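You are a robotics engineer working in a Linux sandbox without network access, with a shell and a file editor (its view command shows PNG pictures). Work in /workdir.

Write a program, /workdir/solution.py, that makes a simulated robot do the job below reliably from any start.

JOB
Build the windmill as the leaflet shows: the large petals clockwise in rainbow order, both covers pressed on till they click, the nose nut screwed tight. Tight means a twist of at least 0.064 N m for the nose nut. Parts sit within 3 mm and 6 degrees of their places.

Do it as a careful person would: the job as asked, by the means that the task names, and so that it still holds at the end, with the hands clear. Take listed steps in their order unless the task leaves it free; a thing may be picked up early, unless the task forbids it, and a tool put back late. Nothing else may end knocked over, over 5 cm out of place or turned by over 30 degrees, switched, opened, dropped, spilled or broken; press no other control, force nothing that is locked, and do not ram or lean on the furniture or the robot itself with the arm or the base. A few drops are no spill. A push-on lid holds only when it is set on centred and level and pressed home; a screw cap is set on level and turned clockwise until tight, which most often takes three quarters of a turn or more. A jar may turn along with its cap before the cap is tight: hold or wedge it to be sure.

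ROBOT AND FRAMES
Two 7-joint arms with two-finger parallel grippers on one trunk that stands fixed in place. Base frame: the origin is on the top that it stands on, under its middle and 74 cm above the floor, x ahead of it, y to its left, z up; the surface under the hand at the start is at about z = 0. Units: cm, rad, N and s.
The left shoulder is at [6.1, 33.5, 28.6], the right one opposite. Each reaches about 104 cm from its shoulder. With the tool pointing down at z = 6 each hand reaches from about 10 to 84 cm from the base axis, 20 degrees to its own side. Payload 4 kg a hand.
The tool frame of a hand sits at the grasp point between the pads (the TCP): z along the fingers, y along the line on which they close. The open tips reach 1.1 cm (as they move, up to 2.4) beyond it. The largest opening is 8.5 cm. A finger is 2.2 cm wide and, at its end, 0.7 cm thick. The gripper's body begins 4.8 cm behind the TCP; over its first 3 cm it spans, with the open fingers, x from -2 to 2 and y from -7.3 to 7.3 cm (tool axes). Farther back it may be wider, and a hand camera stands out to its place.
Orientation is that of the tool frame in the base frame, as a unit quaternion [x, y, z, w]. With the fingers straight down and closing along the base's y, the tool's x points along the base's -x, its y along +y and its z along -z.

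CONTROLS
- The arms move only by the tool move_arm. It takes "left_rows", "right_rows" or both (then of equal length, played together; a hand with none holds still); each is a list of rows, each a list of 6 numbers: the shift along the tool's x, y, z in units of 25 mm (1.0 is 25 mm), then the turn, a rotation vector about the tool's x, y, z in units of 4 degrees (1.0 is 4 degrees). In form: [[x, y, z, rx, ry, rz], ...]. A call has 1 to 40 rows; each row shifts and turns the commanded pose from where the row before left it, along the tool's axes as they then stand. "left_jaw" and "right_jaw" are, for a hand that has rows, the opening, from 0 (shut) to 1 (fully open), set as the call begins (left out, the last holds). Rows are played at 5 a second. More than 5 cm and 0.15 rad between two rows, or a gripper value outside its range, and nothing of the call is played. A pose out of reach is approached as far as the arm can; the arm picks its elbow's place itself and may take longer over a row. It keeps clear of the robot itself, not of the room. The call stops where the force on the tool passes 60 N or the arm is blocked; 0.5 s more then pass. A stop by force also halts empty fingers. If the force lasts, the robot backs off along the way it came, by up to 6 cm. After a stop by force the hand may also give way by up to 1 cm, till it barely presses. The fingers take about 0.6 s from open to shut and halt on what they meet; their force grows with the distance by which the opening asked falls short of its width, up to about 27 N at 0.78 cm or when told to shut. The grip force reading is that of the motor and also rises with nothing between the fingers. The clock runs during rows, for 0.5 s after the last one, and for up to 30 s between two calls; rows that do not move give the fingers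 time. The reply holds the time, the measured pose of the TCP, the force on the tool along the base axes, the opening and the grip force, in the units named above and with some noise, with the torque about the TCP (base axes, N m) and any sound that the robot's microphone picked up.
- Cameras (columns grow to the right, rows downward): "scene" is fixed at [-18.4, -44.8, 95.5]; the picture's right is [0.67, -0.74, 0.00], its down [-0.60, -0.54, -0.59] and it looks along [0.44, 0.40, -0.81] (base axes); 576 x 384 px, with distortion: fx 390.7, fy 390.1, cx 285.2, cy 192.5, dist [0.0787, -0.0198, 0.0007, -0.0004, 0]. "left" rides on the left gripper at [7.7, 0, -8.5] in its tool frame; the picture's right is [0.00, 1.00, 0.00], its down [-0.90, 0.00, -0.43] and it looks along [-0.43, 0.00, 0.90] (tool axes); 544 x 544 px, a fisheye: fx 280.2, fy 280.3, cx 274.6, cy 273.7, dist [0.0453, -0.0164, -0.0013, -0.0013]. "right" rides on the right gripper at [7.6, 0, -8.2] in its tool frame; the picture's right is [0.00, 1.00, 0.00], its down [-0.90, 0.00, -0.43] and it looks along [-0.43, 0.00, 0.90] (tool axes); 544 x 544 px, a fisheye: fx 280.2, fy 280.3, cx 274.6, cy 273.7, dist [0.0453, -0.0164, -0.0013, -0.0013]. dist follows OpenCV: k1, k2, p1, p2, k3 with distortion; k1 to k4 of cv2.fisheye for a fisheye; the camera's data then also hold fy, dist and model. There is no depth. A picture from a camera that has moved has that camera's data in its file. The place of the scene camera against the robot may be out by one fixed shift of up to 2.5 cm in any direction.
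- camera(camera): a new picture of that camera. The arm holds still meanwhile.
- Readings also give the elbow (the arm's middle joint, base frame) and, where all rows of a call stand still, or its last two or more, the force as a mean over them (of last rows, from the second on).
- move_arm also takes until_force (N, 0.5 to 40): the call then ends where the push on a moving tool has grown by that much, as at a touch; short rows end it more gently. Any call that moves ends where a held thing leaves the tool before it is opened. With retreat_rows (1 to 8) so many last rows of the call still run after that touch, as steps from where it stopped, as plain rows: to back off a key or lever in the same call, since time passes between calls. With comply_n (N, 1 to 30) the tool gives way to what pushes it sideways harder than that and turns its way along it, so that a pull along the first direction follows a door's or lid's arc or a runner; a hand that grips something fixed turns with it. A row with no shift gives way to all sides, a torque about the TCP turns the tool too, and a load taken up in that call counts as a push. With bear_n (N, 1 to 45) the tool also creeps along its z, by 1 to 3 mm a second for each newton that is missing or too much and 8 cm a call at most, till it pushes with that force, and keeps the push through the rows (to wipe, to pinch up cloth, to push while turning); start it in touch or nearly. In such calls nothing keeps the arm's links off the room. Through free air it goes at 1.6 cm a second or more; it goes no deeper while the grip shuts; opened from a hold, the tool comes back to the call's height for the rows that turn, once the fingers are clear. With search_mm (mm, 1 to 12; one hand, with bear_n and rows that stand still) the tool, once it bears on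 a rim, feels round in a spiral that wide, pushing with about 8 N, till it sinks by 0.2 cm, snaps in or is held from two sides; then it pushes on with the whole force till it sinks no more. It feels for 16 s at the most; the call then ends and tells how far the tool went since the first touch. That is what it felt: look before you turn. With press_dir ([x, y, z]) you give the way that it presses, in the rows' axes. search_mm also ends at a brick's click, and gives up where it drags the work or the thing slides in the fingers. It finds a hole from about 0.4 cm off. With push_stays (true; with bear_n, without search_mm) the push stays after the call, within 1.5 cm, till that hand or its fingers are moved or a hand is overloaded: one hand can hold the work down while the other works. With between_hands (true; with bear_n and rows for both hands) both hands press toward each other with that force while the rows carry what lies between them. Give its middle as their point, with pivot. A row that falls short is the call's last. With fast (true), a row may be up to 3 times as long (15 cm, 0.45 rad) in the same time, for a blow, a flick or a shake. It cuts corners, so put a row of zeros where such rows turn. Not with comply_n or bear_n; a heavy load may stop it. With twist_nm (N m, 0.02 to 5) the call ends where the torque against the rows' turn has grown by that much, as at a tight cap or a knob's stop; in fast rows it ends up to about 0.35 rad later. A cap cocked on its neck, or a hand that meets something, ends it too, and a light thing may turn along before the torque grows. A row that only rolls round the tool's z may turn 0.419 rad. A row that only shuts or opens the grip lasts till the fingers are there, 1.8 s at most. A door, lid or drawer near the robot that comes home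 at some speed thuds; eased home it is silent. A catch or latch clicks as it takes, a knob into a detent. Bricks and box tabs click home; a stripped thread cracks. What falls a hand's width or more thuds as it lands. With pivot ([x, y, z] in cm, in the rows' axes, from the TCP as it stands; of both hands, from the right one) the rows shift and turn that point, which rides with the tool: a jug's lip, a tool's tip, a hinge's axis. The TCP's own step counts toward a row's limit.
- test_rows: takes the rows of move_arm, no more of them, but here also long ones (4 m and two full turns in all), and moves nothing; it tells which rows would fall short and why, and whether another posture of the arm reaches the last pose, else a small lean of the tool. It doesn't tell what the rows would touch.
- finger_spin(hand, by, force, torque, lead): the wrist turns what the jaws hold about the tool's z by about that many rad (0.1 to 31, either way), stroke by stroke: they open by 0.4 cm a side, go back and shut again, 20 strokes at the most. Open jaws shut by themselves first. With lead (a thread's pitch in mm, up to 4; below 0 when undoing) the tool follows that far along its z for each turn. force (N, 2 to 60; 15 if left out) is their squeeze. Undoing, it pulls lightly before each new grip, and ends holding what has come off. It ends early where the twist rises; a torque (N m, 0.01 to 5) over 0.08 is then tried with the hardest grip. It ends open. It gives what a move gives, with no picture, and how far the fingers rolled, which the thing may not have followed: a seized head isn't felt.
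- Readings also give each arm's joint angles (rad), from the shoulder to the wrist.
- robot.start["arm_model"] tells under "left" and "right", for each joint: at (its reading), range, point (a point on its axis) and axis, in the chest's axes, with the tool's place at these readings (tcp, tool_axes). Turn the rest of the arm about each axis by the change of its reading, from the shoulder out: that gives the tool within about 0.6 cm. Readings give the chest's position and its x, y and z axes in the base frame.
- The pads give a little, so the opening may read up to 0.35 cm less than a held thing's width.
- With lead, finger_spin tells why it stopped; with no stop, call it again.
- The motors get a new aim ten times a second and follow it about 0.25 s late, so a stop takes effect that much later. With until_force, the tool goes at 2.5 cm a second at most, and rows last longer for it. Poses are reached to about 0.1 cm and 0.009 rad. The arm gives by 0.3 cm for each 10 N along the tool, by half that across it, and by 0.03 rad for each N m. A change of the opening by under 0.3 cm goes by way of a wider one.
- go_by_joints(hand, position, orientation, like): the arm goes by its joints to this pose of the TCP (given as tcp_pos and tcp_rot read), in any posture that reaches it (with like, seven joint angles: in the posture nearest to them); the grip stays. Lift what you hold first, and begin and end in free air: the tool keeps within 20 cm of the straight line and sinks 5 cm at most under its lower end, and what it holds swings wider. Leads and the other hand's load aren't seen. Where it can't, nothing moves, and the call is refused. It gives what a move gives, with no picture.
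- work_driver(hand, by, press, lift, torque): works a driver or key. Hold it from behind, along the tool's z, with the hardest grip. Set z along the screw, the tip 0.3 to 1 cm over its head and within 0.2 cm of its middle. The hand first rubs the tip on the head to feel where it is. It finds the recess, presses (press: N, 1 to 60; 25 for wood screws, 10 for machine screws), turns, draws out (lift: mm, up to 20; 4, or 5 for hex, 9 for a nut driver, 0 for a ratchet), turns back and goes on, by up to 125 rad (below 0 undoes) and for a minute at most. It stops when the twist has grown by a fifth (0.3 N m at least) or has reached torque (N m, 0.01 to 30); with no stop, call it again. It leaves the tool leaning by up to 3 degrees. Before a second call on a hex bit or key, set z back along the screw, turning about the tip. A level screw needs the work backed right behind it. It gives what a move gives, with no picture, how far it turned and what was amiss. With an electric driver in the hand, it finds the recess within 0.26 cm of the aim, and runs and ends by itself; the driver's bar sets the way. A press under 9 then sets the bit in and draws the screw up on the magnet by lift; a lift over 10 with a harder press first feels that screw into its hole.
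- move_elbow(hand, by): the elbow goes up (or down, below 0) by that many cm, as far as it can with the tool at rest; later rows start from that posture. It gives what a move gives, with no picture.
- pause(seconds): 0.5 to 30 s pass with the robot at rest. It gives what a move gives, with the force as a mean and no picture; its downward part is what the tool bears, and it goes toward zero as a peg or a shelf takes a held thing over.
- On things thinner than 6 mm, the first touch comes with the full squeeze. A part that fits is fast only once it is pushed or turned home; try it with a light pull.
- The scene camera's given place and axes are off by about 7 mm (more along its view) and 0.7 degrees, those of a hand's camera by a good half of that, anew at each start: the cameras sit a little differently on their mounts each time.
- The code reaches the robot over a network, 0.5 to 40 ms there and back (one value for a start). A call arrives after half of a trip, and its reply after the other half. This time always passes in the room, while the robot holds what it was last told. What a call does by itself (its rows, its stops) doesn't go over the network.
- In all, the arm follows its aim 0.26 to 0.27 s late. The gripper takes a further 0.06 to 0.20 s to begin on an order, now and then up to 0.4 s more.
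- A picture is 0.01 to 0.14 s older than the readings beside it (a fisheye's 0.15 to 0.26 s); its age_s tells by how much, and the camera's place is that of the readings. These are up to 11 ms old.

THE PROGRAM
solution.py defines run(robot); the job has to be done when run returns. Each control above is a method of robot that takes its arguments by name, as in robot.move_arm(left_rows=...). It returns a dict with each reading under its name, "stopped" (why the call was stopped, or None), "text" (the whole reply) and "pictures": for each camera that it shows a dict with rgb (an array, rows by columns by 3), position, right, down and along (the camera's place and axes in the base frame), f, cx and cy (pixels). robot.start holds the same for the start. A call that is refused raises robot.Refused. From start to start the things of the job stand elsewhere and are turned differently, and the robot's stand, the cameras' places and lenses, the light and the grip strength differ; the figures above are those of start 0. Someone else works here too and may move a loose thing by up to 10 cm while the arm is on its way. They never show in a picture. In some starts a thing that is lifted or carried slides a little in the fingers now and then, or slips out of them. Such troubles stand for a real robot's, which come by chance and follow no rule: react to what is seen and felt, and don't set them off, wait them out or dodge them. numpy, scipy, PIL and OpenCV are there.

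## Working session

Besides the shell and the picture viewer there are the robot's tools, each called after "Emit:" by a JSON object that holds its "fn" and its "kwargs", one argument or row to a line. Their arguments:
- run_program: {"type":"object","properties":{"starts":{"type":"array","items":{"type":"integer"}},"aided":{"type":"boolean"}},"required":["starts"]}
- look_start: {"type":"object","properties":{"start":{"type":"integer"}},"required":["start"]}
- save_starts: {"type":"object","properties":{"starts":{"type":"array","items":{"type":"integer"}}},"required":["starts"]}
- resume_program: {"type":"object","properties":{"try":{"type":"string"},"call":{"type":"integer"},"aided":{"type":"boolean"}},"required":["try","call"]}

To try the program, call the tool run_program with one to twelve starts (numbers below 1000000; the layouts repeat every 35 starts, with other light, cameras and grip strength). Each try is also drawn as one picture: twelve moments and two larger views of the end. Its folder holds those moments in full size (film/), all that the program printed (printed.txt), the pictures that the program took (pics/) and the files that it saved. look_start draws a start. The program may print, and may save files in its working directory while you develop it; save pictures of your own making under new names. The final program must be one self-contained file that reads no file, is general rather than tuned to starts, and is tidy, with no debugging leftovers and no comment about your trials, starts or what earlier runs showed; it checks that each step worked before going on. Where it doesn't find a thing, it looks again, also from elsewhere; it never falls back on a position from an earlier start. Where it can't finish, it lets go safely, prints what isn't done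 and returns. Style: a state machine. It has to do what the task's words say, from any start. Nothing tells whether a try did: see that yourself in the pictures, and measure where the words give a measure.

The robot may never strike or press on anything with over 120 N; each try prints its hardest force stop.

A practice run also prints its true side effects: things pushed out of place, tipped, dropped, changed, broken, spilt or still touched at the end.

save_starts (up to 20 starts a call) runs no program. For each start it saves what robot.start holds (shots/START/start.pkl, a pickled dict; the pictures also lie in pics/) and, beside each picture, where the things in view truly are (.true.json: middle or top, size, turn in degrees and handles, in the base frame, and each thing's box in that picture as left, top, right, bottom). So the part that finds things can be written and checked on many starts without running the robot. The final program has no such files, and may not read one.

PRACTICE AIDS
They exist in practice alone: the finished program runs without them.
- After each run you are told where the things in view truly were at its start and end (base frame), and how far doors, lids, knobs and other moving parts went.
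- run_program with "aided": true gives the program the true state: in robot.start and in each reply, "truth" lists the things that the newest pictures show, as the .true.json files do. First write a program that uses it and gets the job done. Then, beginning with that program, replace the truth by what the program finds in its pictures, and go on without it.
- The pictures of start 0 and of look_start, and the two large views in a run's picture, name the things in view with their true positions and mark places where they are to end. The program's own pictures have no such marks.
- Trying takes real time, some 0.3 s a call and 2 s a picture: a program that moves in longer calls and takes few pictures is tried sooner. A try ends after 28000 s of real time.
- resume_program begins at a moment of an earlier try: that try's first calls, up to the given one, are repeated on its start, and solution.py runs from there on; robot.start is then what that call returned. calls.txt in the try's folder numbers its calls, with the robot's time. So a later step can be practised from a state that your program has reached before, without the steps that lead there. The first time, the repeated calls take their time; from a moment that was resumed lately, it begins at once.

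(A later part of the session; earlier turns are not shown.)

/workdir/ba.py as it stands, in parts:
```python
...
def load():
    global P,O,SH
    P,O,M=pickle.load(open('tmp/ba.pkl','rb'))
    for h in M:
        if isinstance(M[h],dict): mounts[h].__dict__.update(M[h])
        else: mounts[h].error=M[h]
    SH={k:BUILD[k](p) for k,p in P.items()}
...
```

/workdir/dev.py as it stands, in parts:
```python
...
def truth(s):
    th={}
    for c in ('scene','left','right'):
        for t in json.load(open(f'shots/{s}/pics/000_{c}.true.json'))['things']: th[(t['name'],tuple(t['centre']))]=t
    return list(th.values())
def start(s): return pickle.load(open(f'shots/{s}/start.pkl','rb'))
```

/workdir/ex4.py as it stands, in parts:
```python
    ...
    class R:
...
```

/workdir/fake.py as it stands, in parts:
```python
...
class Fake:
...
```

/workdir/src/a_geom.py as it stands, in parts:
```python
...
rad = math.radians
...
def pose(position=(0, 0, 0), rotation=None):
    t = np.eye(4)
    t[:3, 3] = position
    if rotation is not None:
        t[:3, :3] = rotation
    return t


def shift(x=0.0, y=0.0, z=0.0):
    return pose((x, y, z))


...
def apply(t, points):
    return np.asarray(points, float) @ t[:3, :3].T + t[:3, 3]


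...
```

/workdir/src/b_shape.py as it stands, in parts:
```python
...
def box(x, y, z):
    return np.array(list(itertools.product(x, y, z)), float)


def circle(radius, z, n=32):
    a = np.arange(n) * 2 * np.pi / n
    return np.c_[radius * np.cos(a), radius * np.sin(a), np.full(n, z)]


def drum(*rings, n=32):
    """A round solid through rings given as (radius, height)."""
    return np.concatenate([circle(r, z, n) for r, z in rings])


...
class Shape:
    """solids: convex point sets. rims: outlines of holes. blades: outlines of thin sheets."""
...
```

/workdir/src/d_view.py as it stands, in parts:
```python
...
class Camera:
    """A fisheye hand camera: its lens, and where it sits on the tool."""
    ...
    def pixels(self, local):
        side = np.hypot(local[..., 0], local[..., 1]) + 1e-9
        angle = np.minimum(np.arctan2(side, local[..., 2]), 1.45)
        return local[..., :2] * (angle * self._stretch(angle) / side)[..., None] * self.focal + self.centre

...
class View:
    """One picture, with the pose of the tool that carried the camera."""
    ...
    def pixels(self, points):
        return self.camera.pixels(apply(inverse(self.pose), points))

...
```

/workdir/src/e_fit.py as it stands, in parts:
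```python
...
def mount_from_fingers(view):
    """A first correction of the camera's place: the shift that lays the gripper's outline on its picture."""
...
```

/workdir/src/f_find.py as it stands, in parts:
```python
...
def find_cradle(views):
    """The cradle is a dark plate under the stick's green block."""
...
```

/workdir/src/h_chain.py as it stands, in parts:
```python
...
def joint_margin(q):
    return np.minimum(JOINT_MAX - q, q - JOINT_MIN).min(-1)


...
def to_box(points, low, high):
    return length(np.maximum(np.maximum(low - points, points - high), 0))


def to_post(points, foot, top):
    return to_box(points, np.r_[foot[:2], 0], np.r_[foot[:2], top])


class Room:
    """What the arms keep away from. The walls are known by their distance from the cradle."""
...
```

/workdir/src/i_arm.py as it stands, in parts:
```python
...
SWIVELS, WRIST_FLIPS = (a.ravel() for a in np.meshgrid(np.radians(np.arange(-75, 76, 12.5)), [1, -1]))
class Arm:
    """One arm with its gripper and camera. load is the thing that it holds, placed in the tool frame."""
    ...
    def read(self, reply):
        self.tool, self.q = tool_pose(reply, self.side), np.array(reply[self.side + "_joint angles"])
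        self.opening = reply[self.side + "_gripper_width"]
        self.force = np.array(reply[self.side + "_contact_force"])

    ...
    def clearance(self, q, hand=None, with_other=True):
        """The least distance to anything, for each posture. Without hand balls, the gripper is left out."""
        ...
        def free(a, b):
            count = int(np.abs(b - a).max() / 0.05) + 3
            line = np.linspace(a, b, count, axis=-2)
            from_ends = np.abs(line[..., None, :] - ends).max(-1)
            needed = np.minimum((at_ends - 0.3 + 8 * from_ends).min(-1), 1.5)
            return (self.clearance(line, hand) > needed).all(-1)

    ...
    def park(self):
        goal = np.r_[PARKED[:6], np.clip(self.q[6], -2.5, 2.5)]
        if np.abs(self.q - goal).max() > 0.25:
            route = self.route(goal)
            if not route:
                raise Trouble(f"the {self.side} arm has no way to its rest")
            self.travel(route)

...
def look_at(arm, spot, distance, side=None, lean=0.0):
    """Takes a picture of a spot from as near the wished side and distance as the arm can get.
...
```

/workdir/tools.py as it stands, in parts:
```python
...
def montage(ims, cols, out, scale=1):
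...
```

```bash
cd /workdir && cat src/h_chain.py src/i_arm.py ex4.py dev.py fake.py build.py
```

```text
# ----------------------------------------------------------------------------------------------
# The arms: kinematics, room to move, paths
# ----------------------------------------------------------------------------------------------

UPPER_ARM, FOREARM, HAND_LENGTH = 42.08, 31.43, 30.95
JOINT_MAX = np.array([3.05, 2.19, 3.05, 2.53, 3.05, 2.04, 3.05])
JOINT_MIN = np.array([-3.05, -2.19, -3.05, 0.25, -3.05, -2.04, -3.05])
HALF_TURN = np.diag([-1.0, -1.0, 1.0])
HAND_BALLS = np.array([[0, 0, -26, 5], [0, 0, -21, 4.8], [0, 0, -16, 4.8], [0, 0, -11, 4.4], [0, 0, -6.5, 3.2],
                       [0, 4.8, -7, 2.7], [0, -4.8, -7, 2.7], [0, 4.8, -4, 2.7], [0, -4.8, -4, 2.7],
                       [8, 0, -9.8, 2.4], [-4, 0, -10, 2.8], [5.6, 2.5, -15.5, 2.8], [5.6, -2.5, -15.5, 2.8]])
ARM_RADII = np.array([5, 5, 5, 5, 6.2, 5, 4.8, 4.8, 4.8, 5.4])


def about(axis, angle):
    """Rotation matrices about y (axis 1) or z (axis 2), for an array of angles."""
    i, j = (axis + 1) % 3, (axis + 2) % 3
    out = np.zeros(np.shape(angle) + (3, 3))
    out[..., axis, axis] = 1
    out[..., i, i] = out[..., j, j] = np.cos(angle)
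    out[..., j, i] = np.sin(angle)
    out[..., i, j] = -np.sin(angle)
    return out


def joint_margin(q):
    return np.minimum(JOINT_MAX - q, q - JOINT_MIN).min(-1)


class Chain:
    """The kinematics of one arm. All methods but follow take arrays of postures or poses."""

    def __init__(self, side):
        self.sign = 1 if side == "left" else -1
        self.shoulder = np.array([6.0, 33.0 * self.sign, 28.58])
        self.senses = np.array([-self.sign, 1, self.sign, 1, self.sign, 1, self.sign])

    def forward(self, q):
        """The tool's pose, the elbow, the wrist and the joints' axes."""
        angles = np.asarray(q) * self.senses
        frames = list(itertools.accumulate((about(2 - k % 2, angles[..., k]) for k in range(7)), np.matmul))
        aside = -0.64 * self.sign * frames[2][..., 1]
        elbow = self.shoulder + 1.18 * self.sign * frames[0][..., 1] + UPPER_ARM * frames[1][..., 2] + aside
        wrist = elbow + aside + FOREARM * frames[3][..., 2]
        tool = np.zeros(angles.shape[:-1] + (4, 4))
        tool[..., :3, :3] = frames[6] @ HALF_TURN
        tool[..., :3, 3] = wrist + HAND_LENGTH * frames[5][..., 2]
        tool[..., 3, 3] = 1
        axes = np.stack([frames[k][..., 2 - k % 2] * self.senses[k] for k in range(7)], -2)
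        return tool, elbow, wrist, axes

    def backward(self, tool, swivel, wrist_flip):
        """The postures that reach a pose, with the elbow swung out of the upright plane by the swivel."""
        centre = tool[..., :3, 3] - HAND_LENGTH * tool[..., :3, 2]
        shoulder, wrist = self.shoulder, centre
        for _ in range(3):
            span, along = length(wrist - shoulder), unit(wrist - shoulder)
            bend = np.arccos(np.clip((span ** 2 - UPPER_ARM ** 2 - FOREARM ** 2) / (2 * UPPER_ARM * FOREARM), -1, 1))
            rise = np.arctan2(FOREARM * np.sin(bend), UPPER_ARM + FOREARM * np.cos(bend))[..., None]
            level = unit(np.cross(Z, along))
            out = np.cross(along, level) * np.cos(swivel)[..., None] + level * np.sin(swivel)[..., None]
            upper, hinge = along * np.cos(rise) + out * np.sin(rise), np.cross(out, along)
            ahead = np.where(np.cross(upper, hinge)[..., 2] < 0, -1, 1)
            first = np.arctan2(ahead * upper[..., 1], ahead * upper[..., 0])
            across = about(2, first)[..., 1]
            shoulder, wrist = self.shoulder + 1.18 * self.sign * across, centre + 1.28 * self.sign * hinge
        third = np.arctan2((np.cross(across, hinge) * upper).sum(-1), (across * hinge).sum(-1))
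        forearm = np.stack([np.cross(hinge, upper), hinge, upper], -1) @ about(1, bend)
        m = np.swapaxes(forearm, -1, -2) @ tool[..., :3, :3] @ HALF_TURN
        angles = (first, ahead * np.arccos(np.clip(upper[..., 2], -1, 1)), third, bend,
                  np.arctan2(wrist_flip * m[..., 1, 2], wrist_flip * m[..., 0, 2]),
                  wrist_flip * np.arccos(np.clip(m[..., 2, 2], -1, 1)),
                  np.arctan2(wrist_flip * m[..., 2, 1], -wrist_flip * m[..., 2, 0]))
        return np.stack(np.broadcast_arrays(*angles), -1) * self.senses

    def follow(self, q, goal):
        """The postures on the tool's straight way to a goal, each the least change from the last."""
        trail = [np.asarray(q, float)]
        for target in between(self.forward(q)[0], goal, 1.5, 0.08) + [goal]:
            tool, elbow, wrist, axes = self.forward(trail[-1])
            levers = tool[:3, 3] - np.array([self.shoulder] * 2 + [elbow] * 2 + [wrist] * 3)
            jacobian = np.r_[np.cross(axes, levers).T / 30, axes.T]
            error = np.r_[(target - tool)[:3, 3] / 30, turn_vector(target @ inverse(tool))]
            trail.append(trail[-1] + jacobian.T @ np.linalg.solve(jacobian @ jacobian.T + 1e-4 * np.eye(6), error))
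        return np.array(trail)

    def balls(self, q, on_hand):
        """Centres and radii of balls that cover the arm, with the given ones (in the tool frame) at the end."""
        tool, elbow, wrist, _ = self.forward(q)
        arm = [self.shoulder + (elbow - self.shoulder) * k for k in (0.3, 0.48, 0.65, 0.83, 1)]
        arm += [elbow + (wrist - elbow) * k for k in (0.2, 0.4, 0.6, 0.8, 1)]
        hand = on_hand[:, :3] @ np.swapaxes(tool[..., :3, :3], -1, -2) + tool[..., None, :3, 3]
        return np.concatenate([np.stack(arm, -2), hand], -2), np.r_[ARM_RADII, on_hand[:, 3]]


def between(start, goal, step, angle):
    """Evenly spaced poses on the straight way from one pose to another, the goal included."""
    spin = turn_vector(inverse(start) @ goal)
    way = goal[:3, 3] - start[:3, 3]
    n = max(1, math.ceil(max(length(way) / step, length(spin) / angle)))
    return [moved(start @ turn(spin * k / n), way * k / n) for k in range(1, n + 1)]


def to_box(points, low, high):
    return length(np.maximum(np.maximum(low - points, points - high), 0))


def to_post(points, foot, top):
    return to_box(points, np.r_[foot[:2], 0], np.r_[foot[:2], top])


class Room:
    """What the arms keep away from. The walls are known by their distance from the cradle."""

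    LEFT_WALL, FAR_WALL = 64.5, 43.0

    def __init__(self):
        self.axle = None
        self.leaflet = None
        self.rotor_top = 0.0

    def to_walls(self, points):
        if self.axle is None:
            return np.minimum(41 - points[..., 1], 68 - points[..., 0])
        return np.minimum(self.axle[1] + self.LEFT_WALL - points[..., 1], self.axle[0] + self.FAR_WALL - points[..., 0])

    def to_leaflet(self, points):
        if self.leaflet is not None:
            return LEAFLET.distances(apply(inverse(self.leaflet), points))
        if self.axle is None:
            return to_box(points, np.array([47, -99, 0]), np.array([99, 99, 27]))
        return to_box(points, self.axle + [18, 3, 0], self.axle + [45, 58, 27])

    def to_mast(self, points):
        return to_box(points, np.array([-12, -5.3, 0]), np.array([5.3, 5.3, 120]))

    def to_windmill(self, points):
        if self.axle is None:
            return points[..., 2] - 17
        aside = length(points[..., :2] - self.axle[:2])
        rotor = np.hypot(np.maximum(aside - 13.5, 0), np.maximum(points[..., 2] - self.rotor_top, 0))
        return np.minimum(to_post(points, self.axle, 16) - 1.3, rotor)

    def to_furniture(self, points):
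        return np.minimum(np.minimum(self.to_walls(points), self.to_leaflet(points)), self.to_mast(points))


class Trouble(Exception):
    """A step did not go as planned."""


ABOVE_PARTS = 5.5
PARKED = np.array([0, -0.3, 0, 1.0, 0, 1.2, np.pi / 2])
SWIVELS, WRIST_FLIPS = (a.ravel() for a in np.meshgrid(np.radians(np.arange(-75, 76, 12.5)), [1, -1]))


class Arm:
    """One arm with its gripper and camera. load is the thing that it holds, placed in the tool frame."""

    def __init__(self, robot, side, room):
        self.robot, self.side, self.room = robot, side, room
        self.chain, self.camera = Chain(side), Camera(robot.start, side)
        self.other = self.load = None
        self.read(robot.start)

    def read(self, reply):
        self.tool, self.q = tool_pose(reply, self.side), np.array(reply[self.side + "_joint angles"])
        self.opening = reply[self.side + "_gripper_width"]
        self.force = np.array(reply[self.side + "_contact_force"])

    def call(self, control, **arguments):
        try:
            reply = getattr(self.robot, control)(**arguments)
        except self.robot.Refused as refusal:
            raise Trouble(f"{control} was refused: {refusal}") from None
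        self.read(reply)
        self.other.read(reply)
        return reply

    @property
    def carried(self):
        return self.load.at(self.tool @ self.load.pose)

    def look(self):
        readings = self.call("pause", seconds=0.5)
        return View({**readings, "pictures": self.robot.camera(camera=self.side)["pictures"]}, self.camera)

    # Room to move

    def hand_balls(self):
        tip, half = finger_reach(min(self.opening, FULL_OPENING)), self.opening / 2 + 0.6
        balls = [HAND_BALLS, [[0, side * half, tip - back, 1.7] for side in (-1, 1) for back in (1.1, 3)]]
        if self.load:
            points = self.load.cloud
            cells = np.unique(np.floor(points / 2.5), axis=0, return_inverse=True)[1].ravel()
            for cell in (points[cells == k] for k in range(cells.max() + 1)):
                balls.append([[*cell.mean(0), length(cell - cell.mean(0)).max()]])
        return np.concatenate(balls)

    def clearance(self, q, hand=None, with_other=True):
        """The least distance to anything, for each posture. Without hand balls, the gripper is left out."""
        centres, radii = self.chain.balls(q, HAND_BALLS[:3] if hand is None else hand)
        floor = centres[..., 2] - (3.0 if hand is None else ABOVE_PARTS)
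        near = np.minimum(np.minimum(self.room.to_furniture(centres), self.room.to_windmill(centres)), floor)
        near = np.minimum(near, to_post(centres, self.other.chain.shoulder, 30) - 6.5)
        near[..., 5:] = np.minimum(near[..., 5:], to_post(centres[..., 5:, :], self.chain.shoulder, 30) - 6.5)
        own = length(centres[..., 10:, None, :] - centres[..., None, :4, :]).min(-1) - 6
        near[..., 10:] = np.minimum(near[..., 10:], own)
        theirs, their_radii = self.other.chain.balls(self.other.q, self.other.hand_balls() if with_other else HAND_BALLS[:3])
        apart = cdist(centres.reshape(-1, 3), theirs) - their_radii - 1.5
        return (np.minimum(near, apart.min(1).reshape(near.shape)) - radii).min(-1)

    def postures(self, tools, hand=None):
        """For each pose, all postures that were tried, and the strain of each (infinite where it is no good)."""
        q = self.chain.backward(np.asarray(tools)[:, None], SWIVELS, WRIST_FLIPS)
        margin = joint_margin(q)
        good = margin > 0.07
        clear = self.clearance(q[good], hand)
        strain = np.full(margin.shape, np.inf)
        strain[good] = np.where(clear > 0, 0.3 * np.maximum(3 - clear, 0), np.inf)
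        strain += 0.6 * np.abs(SWIVELS) + 5 * np.maximum(0.35 - margin, 0) + 3 * np.maximum(0.4 - np.abs(q[..., 5]), 0)
        return q, strain + 0.5 * (WRIST_FLIPS < 0)

    def effort(self, q):
        return 0.35 * np.abs(q - self.q).max(-1) + 0.1 * np.abs(q - self.q).sum(-1)

    def route(self, goal):
        """Postures between which the joints can run straight from here to the goal, or None."""
        hand, ends = self.hand_balls(), np.array([self.q, goal])
        at_ends = self.clearance(ends, hand)

        def free(a, b):
            count = int(np.abs(b - a).max() / 0.05) + 3
            line = np.linspace(a, b, count, axis=-2)
            from_ends = np.abs(line[..., None, :] - ends).max(-1)
            needed = np.minimum((at_ends - 0.3 + 8 * from_ends).min(-1), 1.5)
            return (self.clearance(line, hand) > needed).all(-1)

        if free(*ends):
            return [goal]
        random = np.random.default_rng(2)
        first, last = [self.q], [goal]
        for spread in (0.1, 0.2, 0.35, 0.6, 0.9):
            vias = self.q + (goal - self.q) * np.clip(random.uniform(-0.3, 1.3, (50, 1)), 0, 1)
            vias += spread * (random.normal(size=vias.shape) * 0.6 - [0, 1, 0, 0.3, 0, 0, 0])
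            vias = vias[(joint_margin(vias) > 0.07) & (self.clearance(vias, hand) > 2)]
            if len(vias):
                first += list(vias[free(self.q, vias)])
                last += list(vias[free(goal, vias)])
            routes = sorted(([self.q, a, b, goal] for a in first for b in last),
                            key=lambda r: np.sqrt(np.abs(np.diff(r, axis=0)).max(1)).sum())
            for _, a, b, _ in routes[:60]:
                if free(a, b):
                    return [q for before, q in zip([self.q, a, b], [a, b, goal]) if not np.array_equal(before, q)]
        return None

    # Moves

    def travel(self, route):
        for q in route:
            self._swing(self.q, q)

    def _swing(self, start, goal):
        """Goes by the joints, in stretches that keep the tool near its straight way."""
        way = self.chain.forward(np.linspace(start, goal, 15))[0][:, :3, 3]
        stray = length(way - np.linspace(way[0], way[-1], 15)).max()
        if stray > 13 or way[:, 2].min() < min(way[0, 2], way[-1, 2]) - 3 or np.abs(goal - start).max() > 2.8:
            self._swing(start, (start + goal) / 2)
            return self._swing((start + goal) / 2, goal)
        target = self.chain.forward(goal)[0]
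        for _ in range(3):
            reply = self.call("go_by_joints", hand=self.side, position=target[:3, 3].tolist(), like=goal.tolist(),
                              orientation=Rotation.from_matrix(target[:3, :3]).as_quat().tolist())
            if reply["stopped"]:
                raise Trouble(f"the {self.side} arm was stopped: {reply['stopped']}")
            if gap(self.tool, target)[0] < 1.0:
                return None
        raise Trouble(f"the {self.side} arm did not arrive")

    def go_to_one_of(self, tools, costs):
        """Goes to the pose that is best by its cost and by the arm's ease; tells whether there was one."""
        q, strain = self.postures(tools, self.hand_balls())
        total = strain + self.effort(q) + np.asarray(costs)[:, None]
        for k in np.argsort(total, axis=None)[:8]:
            route = np.isfinite(total.flat[k]) and self.route(q.reshape(-1, 7)[k])
            if route:
                self.travel(route)
                return True
        return False

    def park(self):
        goal = np.r_[PARKED[:6], np.clip(self.q[6], -2.5, 2.5)]
        if np.abs(self.q - goal).max() > 0.25:
            route = self.route(goal)
            if not route:
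                raise Trouble(f"the {self.side} arm has no way to its rest")
            self.travel(route)

    def glide(self, *goals, step=1.5, opening=None, **limits):
        """Moves the tool straight through the goals, from where it is measured to be."""
        poses = [self.tool]
        for goal in goals:
            poses += between(poses[-1], goal, step, 0.06 * step)
        rows = [(untwist(inverse(a) @ b) / np.repeat([2.5, rad(4)], 3)).tolist() for a, b in zip(poses, poses[1:])]
        for k in range(0, len(rows), 40):
            reply = self.play(rows[k:k + 40], opening, **limits)
            if reply["stopped"]:
                break
        return reply

    def play(self, rows, opening=None, **limits):
        jaw = {} if opening is None else {self.side + "_jaw": float(np.clip(opening / FULL_OPENING, 0, 1))}
        return self.call("move_arm", **{self.side + "_rows": rows}, **jaw, **limits)

    def set_opening(self, opening):
        return self.play([[0.0] * 6] * 3, opening)


def looking(arm, spot, distance, yaw, lean):
    """The tool pose from which the camera has a spot a little above the middle of its picture."""
    axes = turn(Z * yaw) @ turn(-Y * lean) @ DOWN
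    sight = np.array([-math.sin(rad(14)), 0, math.cos(rad(14))])
    return moved(axes, spot - apply(axes, arm.camera.mount[:3, 3] + distance * sight))


def look_at(arm, spot, distance, side=None, lean=0.0):
    """Takes a picture of a spot from as near the wished side and distance as the arm can get.

    The side is an angle; at zero the camera looks back toward the arm's shoulder."""
    back = math.atan2(*(arm.chain.shoulder - spot)[1::-1]) + (side or 0)
    choices = list(itertools.product(np.radians(np.arange(-180, 180, 15)), (-0.25, 0, 0.25), (1, 1.25, 1.6)))
    tools = [looking(arm, spot, distance * far, back + yaw, lean + more) for yaw, more, far in choices]
    costs = [(0 if side is None else 2 * abs(yaw)) + 2.5 * abs(more) + 3 * (far - 1) for yaw, more, far in choices]
    return arm.look() if arm.go_to_one_of(tools, costs) else None

import pickle,time
def run(robot):
    log=[robot.start]; cam=robot.camera
    class R:
        Refused=robot.Refused; start=robot.start
        def __getattr__(s,k):
            def f(**a):
                o=getattr(robot,k)(**a)
                if k=='pause': s.last=o
                if k=='camera': log.append({**s.last,'pictures':o['pictures']})
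                if k=='go_by_joints' and (np.abs(np.array(o[a['hand']+'_joint angles'])-a['like']).max()>.1 or length(np.array(o[a['hand']+'_tcp_pos'])-a['position'])>.2): print('  gbj',a['hand'],'t',o['t'],'qerr %.3f'%np.abs(np.array(o[a['hand']+'_joint angles'])-a['like']).max(),'perr %.2f'%length(np.array(o[a['hand']+'_tcp_pos'])-a['position']),o['stopped'])
                return o
            return f
    t0=time.time()
    room=Room(); L,Rt=Arm(R(),'left',room),Arm(R(),'right',room); L.other,Rt.other=Rt,L
    views=[View(robot.start,a.camera) for a in (L,Rt)]
    for v in views: mount_from_fingers(v)
    c=find_cradle(views); room.axle=A=c.pose[:3,3]; print(A,yaw_of(c.pose))
    try:
      for arm in (L,Rt):
        s=arm.chain.sign
        arm.other.park()
        for spot,d,yaw,lean in [((10,36*s,0),40,120*s,-10),((-12,34*s,0),38,60*s,-10),((-10,4*s,0),38,30*s,-10),((0,0,9),20,70*s,20),((0,0,9),20,-70*s,20)]:
            if look_at(arm,A+spot,d,rad(yaw),rad(lean)) is None: print('no view',arm.side,spot)
    finally: print('real',time.time()-t0,time.ctime()); pickle.dump(log,open('log.pkl','wb'))
import glob,pickle,json,time,sys,os
for f in sorted(glob.glob('/workdir/src/*.py')): exec(compile(open(f).read(),f,'exec'))
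from tools import montage
np.set_printoptions(precision=3,suppress=True,linewidth=190)
PAL=np.array([[150,120,80],[80,50,30],[255,255,255],[0,0,0],[255,0,0],[255,140,0],[255,255,0],[0,200,0],[0,160,160],[0,80,255],[160,0,255]],np.uint8)[:,::-1]
def truth(s):
    th={}
    for c in ('scene','left','right'):
        for t in json.load(open(f'shots/{s}/pics/000_{c}.true.json'))['things']: th[(t['name'],tuple(t['centre']))]=t
    return list(th.values())
def start(s): return pickle.load(open(f'shots/{s}/start.pkl','rb'))
# kinematic stand-in for the robot: checks planning offline
class Fake:
    class Refused(Exception): pass
    def __init__(s,st): s.start=st; s.o=dict(st); s.ch={h:Chain(h) for h in('left','right')}
    def setq(s,h,q):
        T=s.ch[h].forward(q)[0]; s.o[h+'_joint angles']=list(q); s.o[h+'_tcp_pos']=list(T[:3,3]); s.o[h+'_tcp_rot']=list(Rotation.from_matrix(T[:3,:3]).as_quat())
    def go_by_joints(s,hand,position,orientation,like):
        s.o['t']=round(s.o['t']+.7+2.9*np.abs(np.array(like)-s.o[hand+'_joint angles']).max(),1); s.setq(hand,np.array(like)); return dict(s.o)
    def pause(s,seconds): return dict(s.o)
    def camera(s,camera): return dict(s.o)
import glob,sys
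parts=sorted(glob.glob('/workdir/src/*.py'))
extra=sys.argv[1:]
if any(e.startswith('-') for e in extra):
    upto=[e for e in extra if e.startswith('-')][0][1:]; parts=[p for p in parts if p.split('/')[-1][0]<=upto]; extra=[e for e in extra if not e.startswith('-')]
s=''.join(open(p).read() for p in parts+extra)
compile(s,'solution.py','exec'); open('/workdir/solution.py','w').write(s); print(len(s.splitlines()),'lines')
```

```bash
cd /workdir && cat tools.py; ls runs runs/008_start0; python3 -c "
import json;d=json.load(open('shots/0/pics/000_scene.true.json'));print({k:v for k,v in d.items() if k!='things'})
for t in d['things']: print(t)"; cat runs/008_start0/printed.txt
```

```text
import cv2, numpy as np, json, pickle, sys
def montage(ims, cols, out, scale=1):
    h=max(i.shape[0] for i in ims); w=max(i.shape[1] for i in ims)
    rows=(len(ims)+cols-1)//cols
    M=np.zeros((rows*h,cols*w,3),np.uint8)
    for k,i in enumerate(ims):
        M[k//cols*h:k//cols*h+i.shape[0],k%cols*w:k%cols*w+i.shape[1]]=i
    if scale!=1: M=cv2.resize(M,None,fx=scale,fy=scale,interpolation=cv2.INTER_CUBIC if scale>1 else cv2.INTER_AREA)
    cv2.imwrite(out,M)
runs:
003_start1
004_start1
005_start0
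006_start0
007_start0
007_start17
007_start3
007_start9
008_start0
008_start1
008_start12
008_start16
008_start3
008_start9

runs/008_start0:
calls.txt
film
film.png
log.pkl
pics
printed.txt
solution.py
{'time_s': 0.0}
{'name': 'axle collar', 'centre': [25.2, 1.9, 0.7], 'size': [1.8, 1.8, 1.4], 'yaw': 125.0, 'tilt': 0, 'foot_top_z': [0.0, 1.4], 'box': [261, 200, 267, 208]}
{'name': 'large hub', 'centre': [19.7, 33.6, 2.0], 'size': [8.8, 8.8, 4.0], 'yaw': 82.0, 'tilt': 0, 'foot_top_z': [0.0, 4.1], 'box': [164, 147, 194, 171]}
{'name': 'large petal', 'centre': [41.2, 7.5, 1.2], 'size': [10.7, 6.9, 4.6], 'yaw': -170.0, 'tilt': 39, 'foot_top_z': [-3.8, 6.1], 'box': [272, 148, 297, 177]}
{'name': 'large petal', 'centre': [8.4, -14.9, 1.2], 'size': [10.7, 6.9, 4.6], 'yaw': 14.0, 'tilt': 38, 'foot_top_z': [-3.8, 6.1], 'box': [251, 264, 283, 302]}
{'name': 'large petal', 'centre': [41.9, -26.6, 2.9], 'size': [10.7, 6.9, 4.6], 'yaw': -90.0, 'tilt': 3, 'foot_top_z': [0.4, 5.5], 'box': [362, 206, 389, 228]}
{'name': 'large petal', 'centre': [36.2, 29.1, 1.2], 'size': [10.7, 6.9, 4.6], 'yaw': -125.0, 'tilt': 38, 'foot_top_z': [-3.8, 6.1], 'box': [217, 122, 241, 150]}
{'name': 'large petal', 'centre': [30.4, -18.0, 2.3], 'size': [10.7, 6.9, 4.6], 'yaw': -74.0, 'tilt': 27, 'foot_top_z': [-1.4, 6.0], 'box': [310, 219, 348, 243]}
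{'name': 'large petal', 'centre': [17.5, 5.1, 1.2], 'size': [10.7, 6.9, 4.6], 'yaw': 80.0, 'tilt': 38, 'foot_top_z': [-3.8, 6.1], 'box': [220, 200, 252, 227]}
{'name': 'small hub', 'centre': [16.1, -41.2, 2.0], 'size': [7.0, 7.0, 4.0], 'yaw': -1.0, 'tilt': 0, 'foot_top_z': [0.0, 4.1], 'box': [352, 315, 383, 345]}
{'name': 'small petal', 'centre': [41.6, -13.5, 1.4], 'size': [6.5, 4.1, 3.7], 'yaw': 106.0, 'tilt': 81, 'foot_top_z': [-1.6, 4.4], 'box': [332, 191, 352, 208]}
{'name': 'small petal', 'centre': [59.1, -31.5, 1.4], 'size': [6.5, 4.1, 3.7], 'yaw': 138.0, 'tilt': 81, 'foot_top_z': [-1.6, 4.4]}
{'name': 'small petal', 'centre': [53.9, -16.3, 1.4], 'size': [6.5, 4.1, 3.7], 'yaw': -124.0, 'tilt': 81, 'foot_top_z': [-1.6, 4.4], 'box': [363, 170, 378, 188]}
{'name': 'large hub cover', 'centre': [32.6, 48.1, 0.8], 'size': [8.0, 8.0, 1.5], 'yaw': 79.0, 'tilt': 0, 'foot_top_z': [0.0, 1.5], 'box': [170, 109, 193, 126]}
{'name': 'small hub cover', 'centre': [29.9, -36.7, 0.8], 'size': [6.2, 6.2, 1.5], 'yaw': -118.0, 'tilt': 0, 'foot_top_z': [0.0, 1.5]}
{'name': 'nose nut', 'centre': [14.3, 20.1, 0.9], 'size': [2.6, 2.6, 1.8], 'yaw': 147.0, 'tilt': 0, 'foot_top_z': [0.0, 1.8], 'box': [189, 187, 198, 197]}
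{'name': 'windmill stick', 'centre': [47.1, -3.0, 8.0], 'size': [2.4, 28.6, 14.7], 'yaw': -90.0, 'tilt': 0, 'foot_top_z': [0.6, 15.3], 'box': [291, 142, 352, 196]}
[ 3.39983707e+01 -3.12858574e+00 -4.78077794e-07] -0.005564777461205696
  gbj left t 29.6 qerr 0.154 perr 0.11 None
real 99.21686267852783 Mon Dec 21 16:43:04 2026
```

View /workdir/start0/pics/000_scene.png

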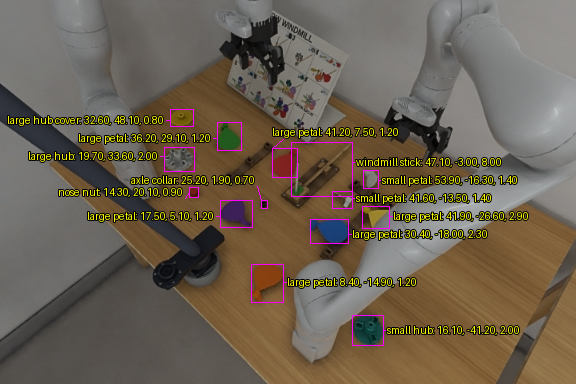

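```bash
cd /workdir && cat > tmp/t1.py <<'E'
exec(open('dev.py').read())
log=pickle.load(open('runs/008_start0/log.pkl','rb'))
ims=[]
for e in log[1:]:
    for c,p in e['pictures'].items(): ims.append(np.asarray(p['rgb'])[...,::-1])
montage(ims,4,'tmp/m.png',0.8)
E
python3 tmp/t1.py
```

```text
(no output)
```

View /workdir/tmp/m.png

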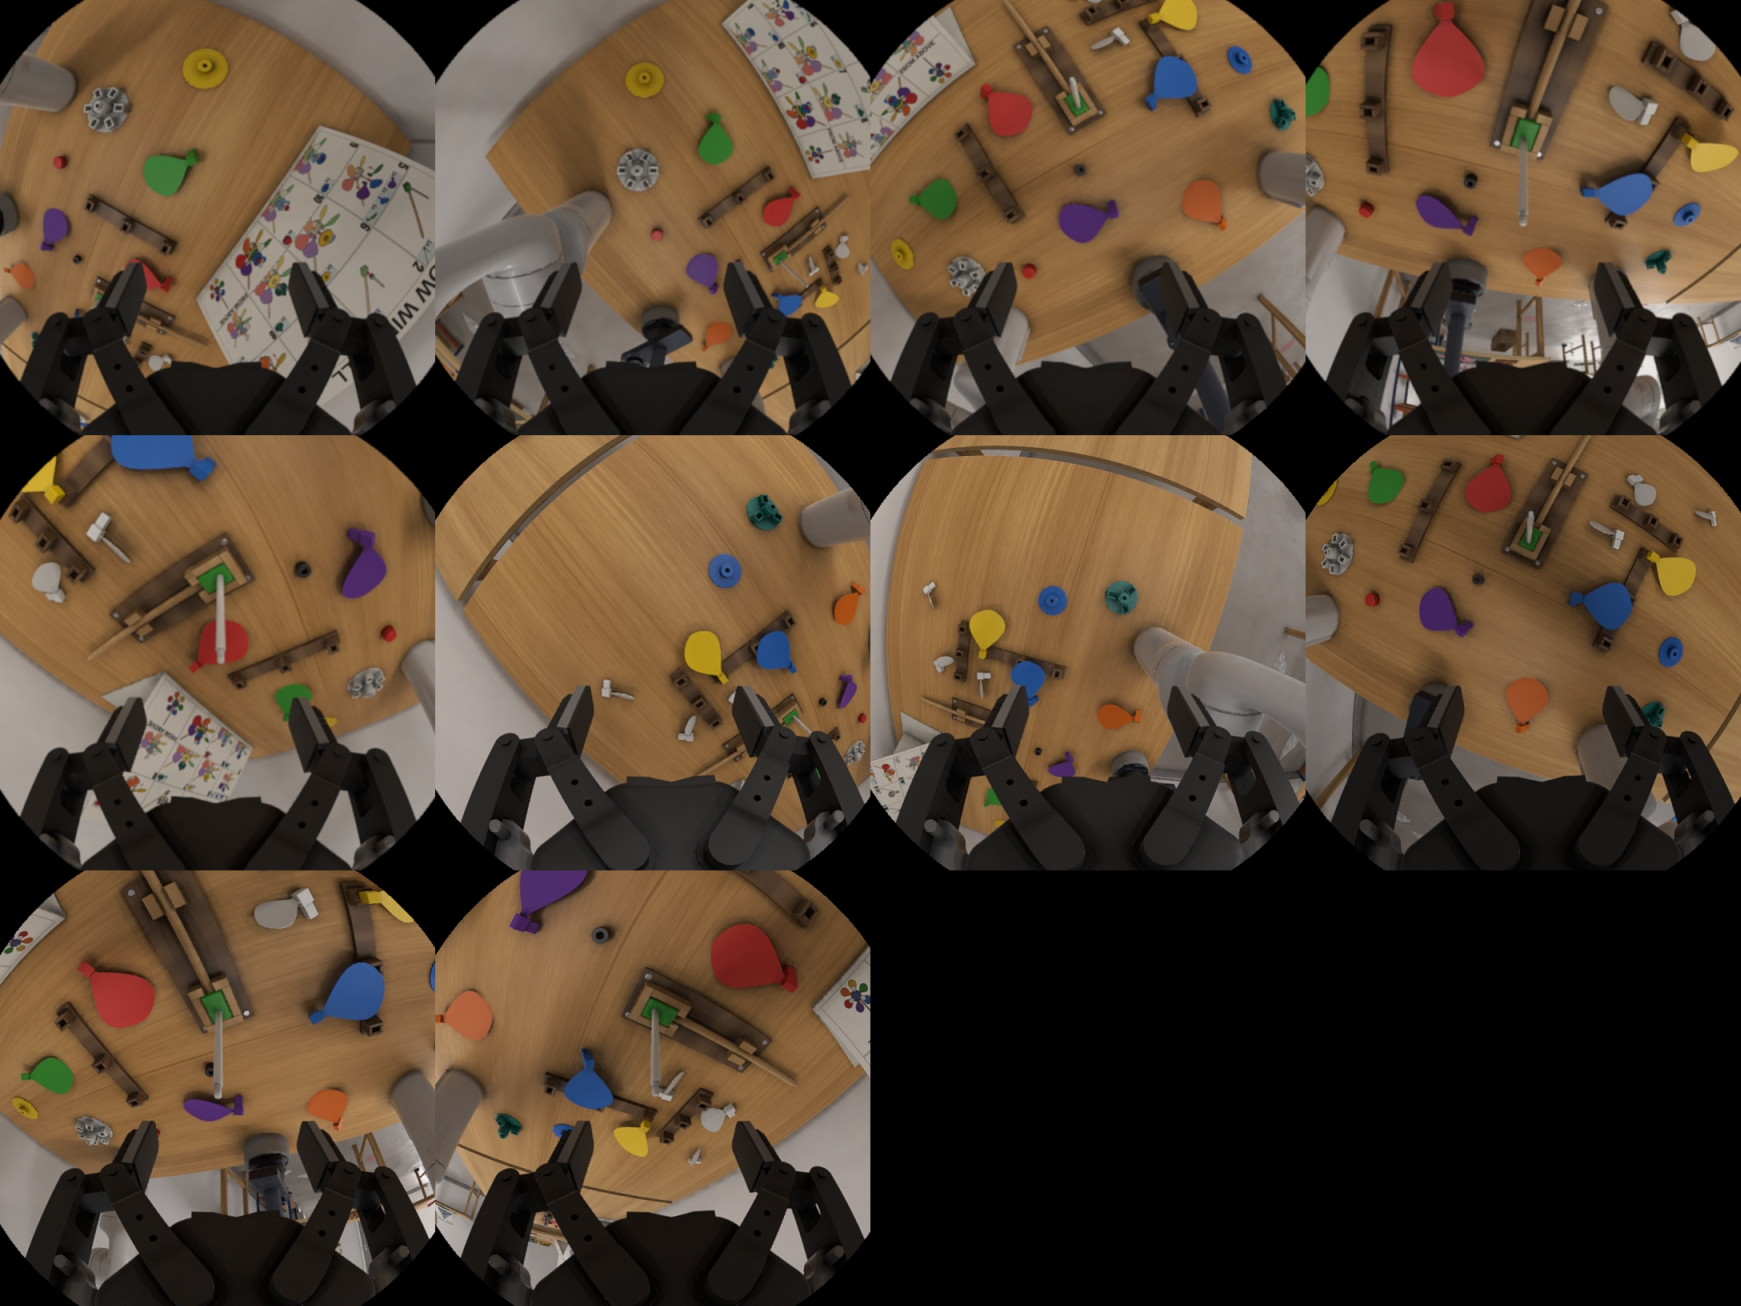

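```bash
cd /workdir && cat > tmp/t1.py <<'E'
exec(open('dev.py').read())
log=pickle.load(open('runs/008_start0/log.pkl','rb'))
cams={s:Camera(log[0],s) for s in('left','right')}
for s in cams: mount_from_fingers(View(log[0],cams[s]))
views=[View(e,cams[next(iter(e['pictures']))]) for e in log[1:]]
MAST=Shape([drum((5,0),(5,4.5),n=16),box((-12,3),(-3,3),(4.5,10)),apply(shift(-9),drum((2,10),(2,60),n=12))])
ims=[]
for k in (1,2,3,8):
    v=views[k]; im=cv2.resize(np.clip(v.rgb[...,::-1]*1.8,0,255).astype(np.uint8),None,fx=2,fy=2,interpolation=cv2.INTER_CUBIC)
    for p in v.pixels(MAST.points[::3]): cv2.circle(im,tuple(np.round(p*2+.5).astype(int)),0,(0,255,0))
    c=np.clip(v.pixels(np.array([-5,0,10.]))*2,250,1088-250).astype(int)
    ims.append(im[c[1]-250:c[1]+250,c[0]-250:c[0]+250])
montage(ims,4,'tmp/m.png',0.9)
E
python3 tmp/t1.py
```

```text
(no output)
```

View /workdir/tmp/m.png

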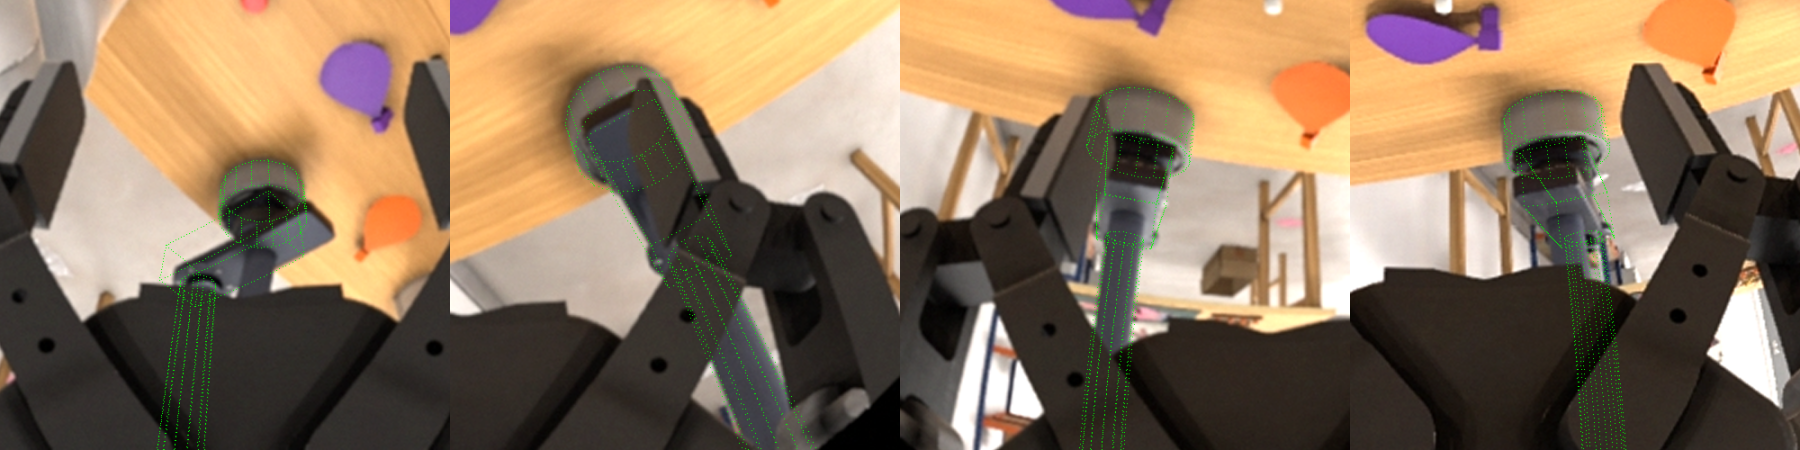

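```bash
cd /workdir && sed -i 's/^MAST=.*/MAST=Shape([drum((5,0),(5,5.5),n=16),box((-11,5),(-3.2,3.2),(11.5,13)),apply(shift(-1.5),drum((1.8,13),(1.8,60),n=12))])/' tmp/t1.py && python3 tmp/t1.py
```

```text
(no output)
```

View /workdir/tmp/m.png

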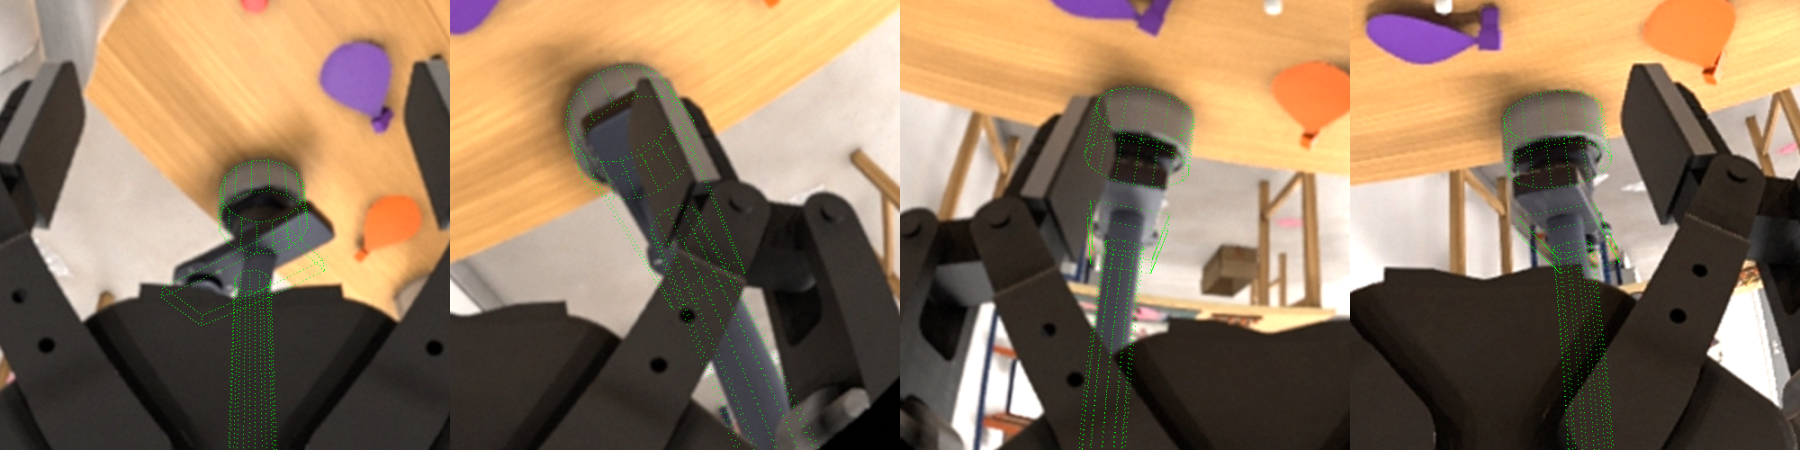

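```bash
cd /workdir && python3 - <<'E'
import re
p='src/h_chain.py'; s=open(p).read()
s=s.replace('''        return to_box(points, np.array([-12, -5.3, 0]), np.array([5.3, 5.3, 120]))
''','''        foot = np.minimum(to_post(points, np.zeros(2), 1) - 5.2, to_box(points, (-12, -3.5, 0), (7.2, 3.5, 10)))
        return np.minimum(foot, to_post(points, (-2, 0), 120) - 2.5)
''')
s=s.replace("to_box(points, np.array([47, -99, 0]), np.array([99, 99, 27]))","to_box(points, (47, -99, 0), (99, 99, 27))")
open(p,'w').write(s)
p='src/i_arm.py'; s=open(p).read()
a=s.index("        def free(a, b):"); b=s.index("    # Moves")
s=s[:a]+'''        def free(a, b):
            line = np.linspace(a, b, int(np.abs(b - a).max() / 0.05) + 3, axis=-2)
            from_ends = np.abs(line[..., None, :] - ends).max(-1)
            needed = np.minimum((at_ends - 0.3 + 6 * from_ends).min(-1), 1.5 - 0.1 * attempt)
            return (self.clearance(line, hand) > needed).all(-1)

        def shortened(way):
            if len(way) == 1:
                return []
            k = next(k for k in range(len(way) - 1, 0, -1) if k == 1 or free(way[0], way[k]))
            return [way[k]] + shortened(way[k:])

        random = np.random.default_rng(2)
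        trees = [[self.q]], [[goal]]
        for attempt in range(10):
            tips = [np.array([branch[-1] for branch in tree]) for tree in trees]
            detours = [np.array([np.abs(np.diff(b, axis=0)).max(1).sum() for b in tree]) for tree in trees]
            lengths = 1.5 * cdist(*tips, "chebyshev") + detours[0][:, None] + detours[1]
            for i, j in zip(*np.unravel_index(np.argsort(lengths, axis=None)[:40], lengths.shape)):
                if free(tips[0][i], tips[1][j]):
                    return shortened(trees[0][i] + trees[1][j][::-1])
            vias = self.q + (goal - self.q) * np.clip(random.uniform(-0.3, 1.3, (50, 1)), 0, 1)
            vias += 0.1 * (attempt + 1) * (random.normal(size=vias.shape) - np.outer(random.random(50), UPWARD))
            vias = vias[(joint_margin(vias) > 0.07) & (self.clearance(vias, hand) > 1.5)]
            for tree, tip, detour in zip(trees, tips, detours) if len(vias) else ():
                near = (cdist(vias, tip, "chebyshev") + 0.5 * detour).argmin(1)
                tree += [tree[k] + [via] for via, k, good in zip(vias, near, free(tip[near], vias)) if good]
        return None

'''+s[b:]
s=s.replace("SWIVELS, WRIST_FLIPS =","UPWARD = np.array([0, 2, 0, 0.6, 0, 0, 0])\nSWIVELS, WRIST_FLIPS =")
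open(p,'w').write(s)
E
cat > tmp/t2.py <<'E'
exec(open('dev.py').read()); exec(open('fake.py').read())
for s in range(25):
    st=start(s); R=Fake(st); room=Room(); L,Rt=Arm(R,'left',room),Arm(R,'right',room); L.other,Rt.other=Rt,L
    c=[t for t in truth(s) if t['name']=='windmill stick'][0]['centre']; room.axle=A=np.array([c[0]-13.1,c[1],0])
    t0=time.time(); out=[]
    for arm in (L,Rt):
        sg=arm.chain.sign
        try: arm.other.park()
        except Trouble as e: out.append(str(e))
        for spot,d,yaw,lean in [((10,36*sg,0),40,120*sg,-10),((-12,34*sg,0),38,60*sg,-10),((-10,4*sg,0),38,30*sg,-10),((0,0,9),20,70*sg,20),((0,0,9),20,-70*sg,20)]:
            if look_at(arm,A+spot,d,rad(yaw),rad(lean)) is None: out.append((arm.side,spot))
    print(s,A[:2],R.o['t'],'%.1f'%(time.time()-t0),out)
E
python3 tmp/t2.py
```

```text
0 [34. -3.] 67.2 1.4 []Traceback (most recent call last):
  File "/workdir/tmp/t2.py", line 4, in <module>
    c=[t for t in truth(s) if t['name']=='windmill stick'][0]['centre']; room.axle=A=np.array([c[0]-13.1,c[1],0])
      ~~~~~~~~~~~~~~~~~~~~~~~~~~~~~~~~~~~~~~~~~~~~~~~~~~~~^^^
IndexError: list index out of range
```

```bash
cd /workdir && python3 - <<'E'
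s=open('tmp/t2.py').read()
a=s.index("    c=[t for t"); b=s.index("    t0=")
s=s[:a]+"    views=[View(st,a.camera) for a in (L,Rt)]\n    for v in views: mount_from_fingers(v)\n    room.axle=A=find_cradle(views).pose[:3,3]\n"+s[b:]
open('tmp/t2.py','w').write(s)
E
python3 tmp/t2.py
```

```text
0 [33.998 -3.129] 67.6 1.6 []
1 [33.874 -7.864] 55.9 1.3 []
2 [ 34.011 -12.849] 54.6 1.1 []
3 [28.839 21.703] 54.2 1.1 []
4 [33.832 17.586] 54.5 1.3 []
5 [33.647 -3.128] 67.6 1.7 []
6 [33.867 -3.059] 67.9 1.4 []
7 [29.108  1.847] 69.1 1.3 []
8 [33.648 -8.129] 70.7 1.2 []
9 [ 33.938 -22.946] 63.6 1.8 []
10 [33.735 -3.004] 69.5 1.4 []
11 [ 34.044 -12.903] 57.0 1.2 []
12 [33.747 -2.848] 57.7 1.7 []
13 [33.687  6.617] 67.2 1.2 []
14 [28.678  1.867] 55.4 1.1 []
15 [33.733 16.91 ] 53.9 1.3 []
16 [34.068 16.678] 67.7 2.5 []
17 [ 29.    -18.352] 56.7 1.4 []
18 [33.796 16.869] 53.0 1.3 []
19 [ 34.268 -12.958] 71.5 1.2 []
20 [34.122  6.957] 53.6 1.2 []
21 [33.854 -3.151] 66.9 1.3 []
22 [ 34.134 -18.591] 57.6 1.2 []
23 [33.49  16.258] 53.0 1.5 []
24 [33.565 -3.132] 67.3 1.2 []
```

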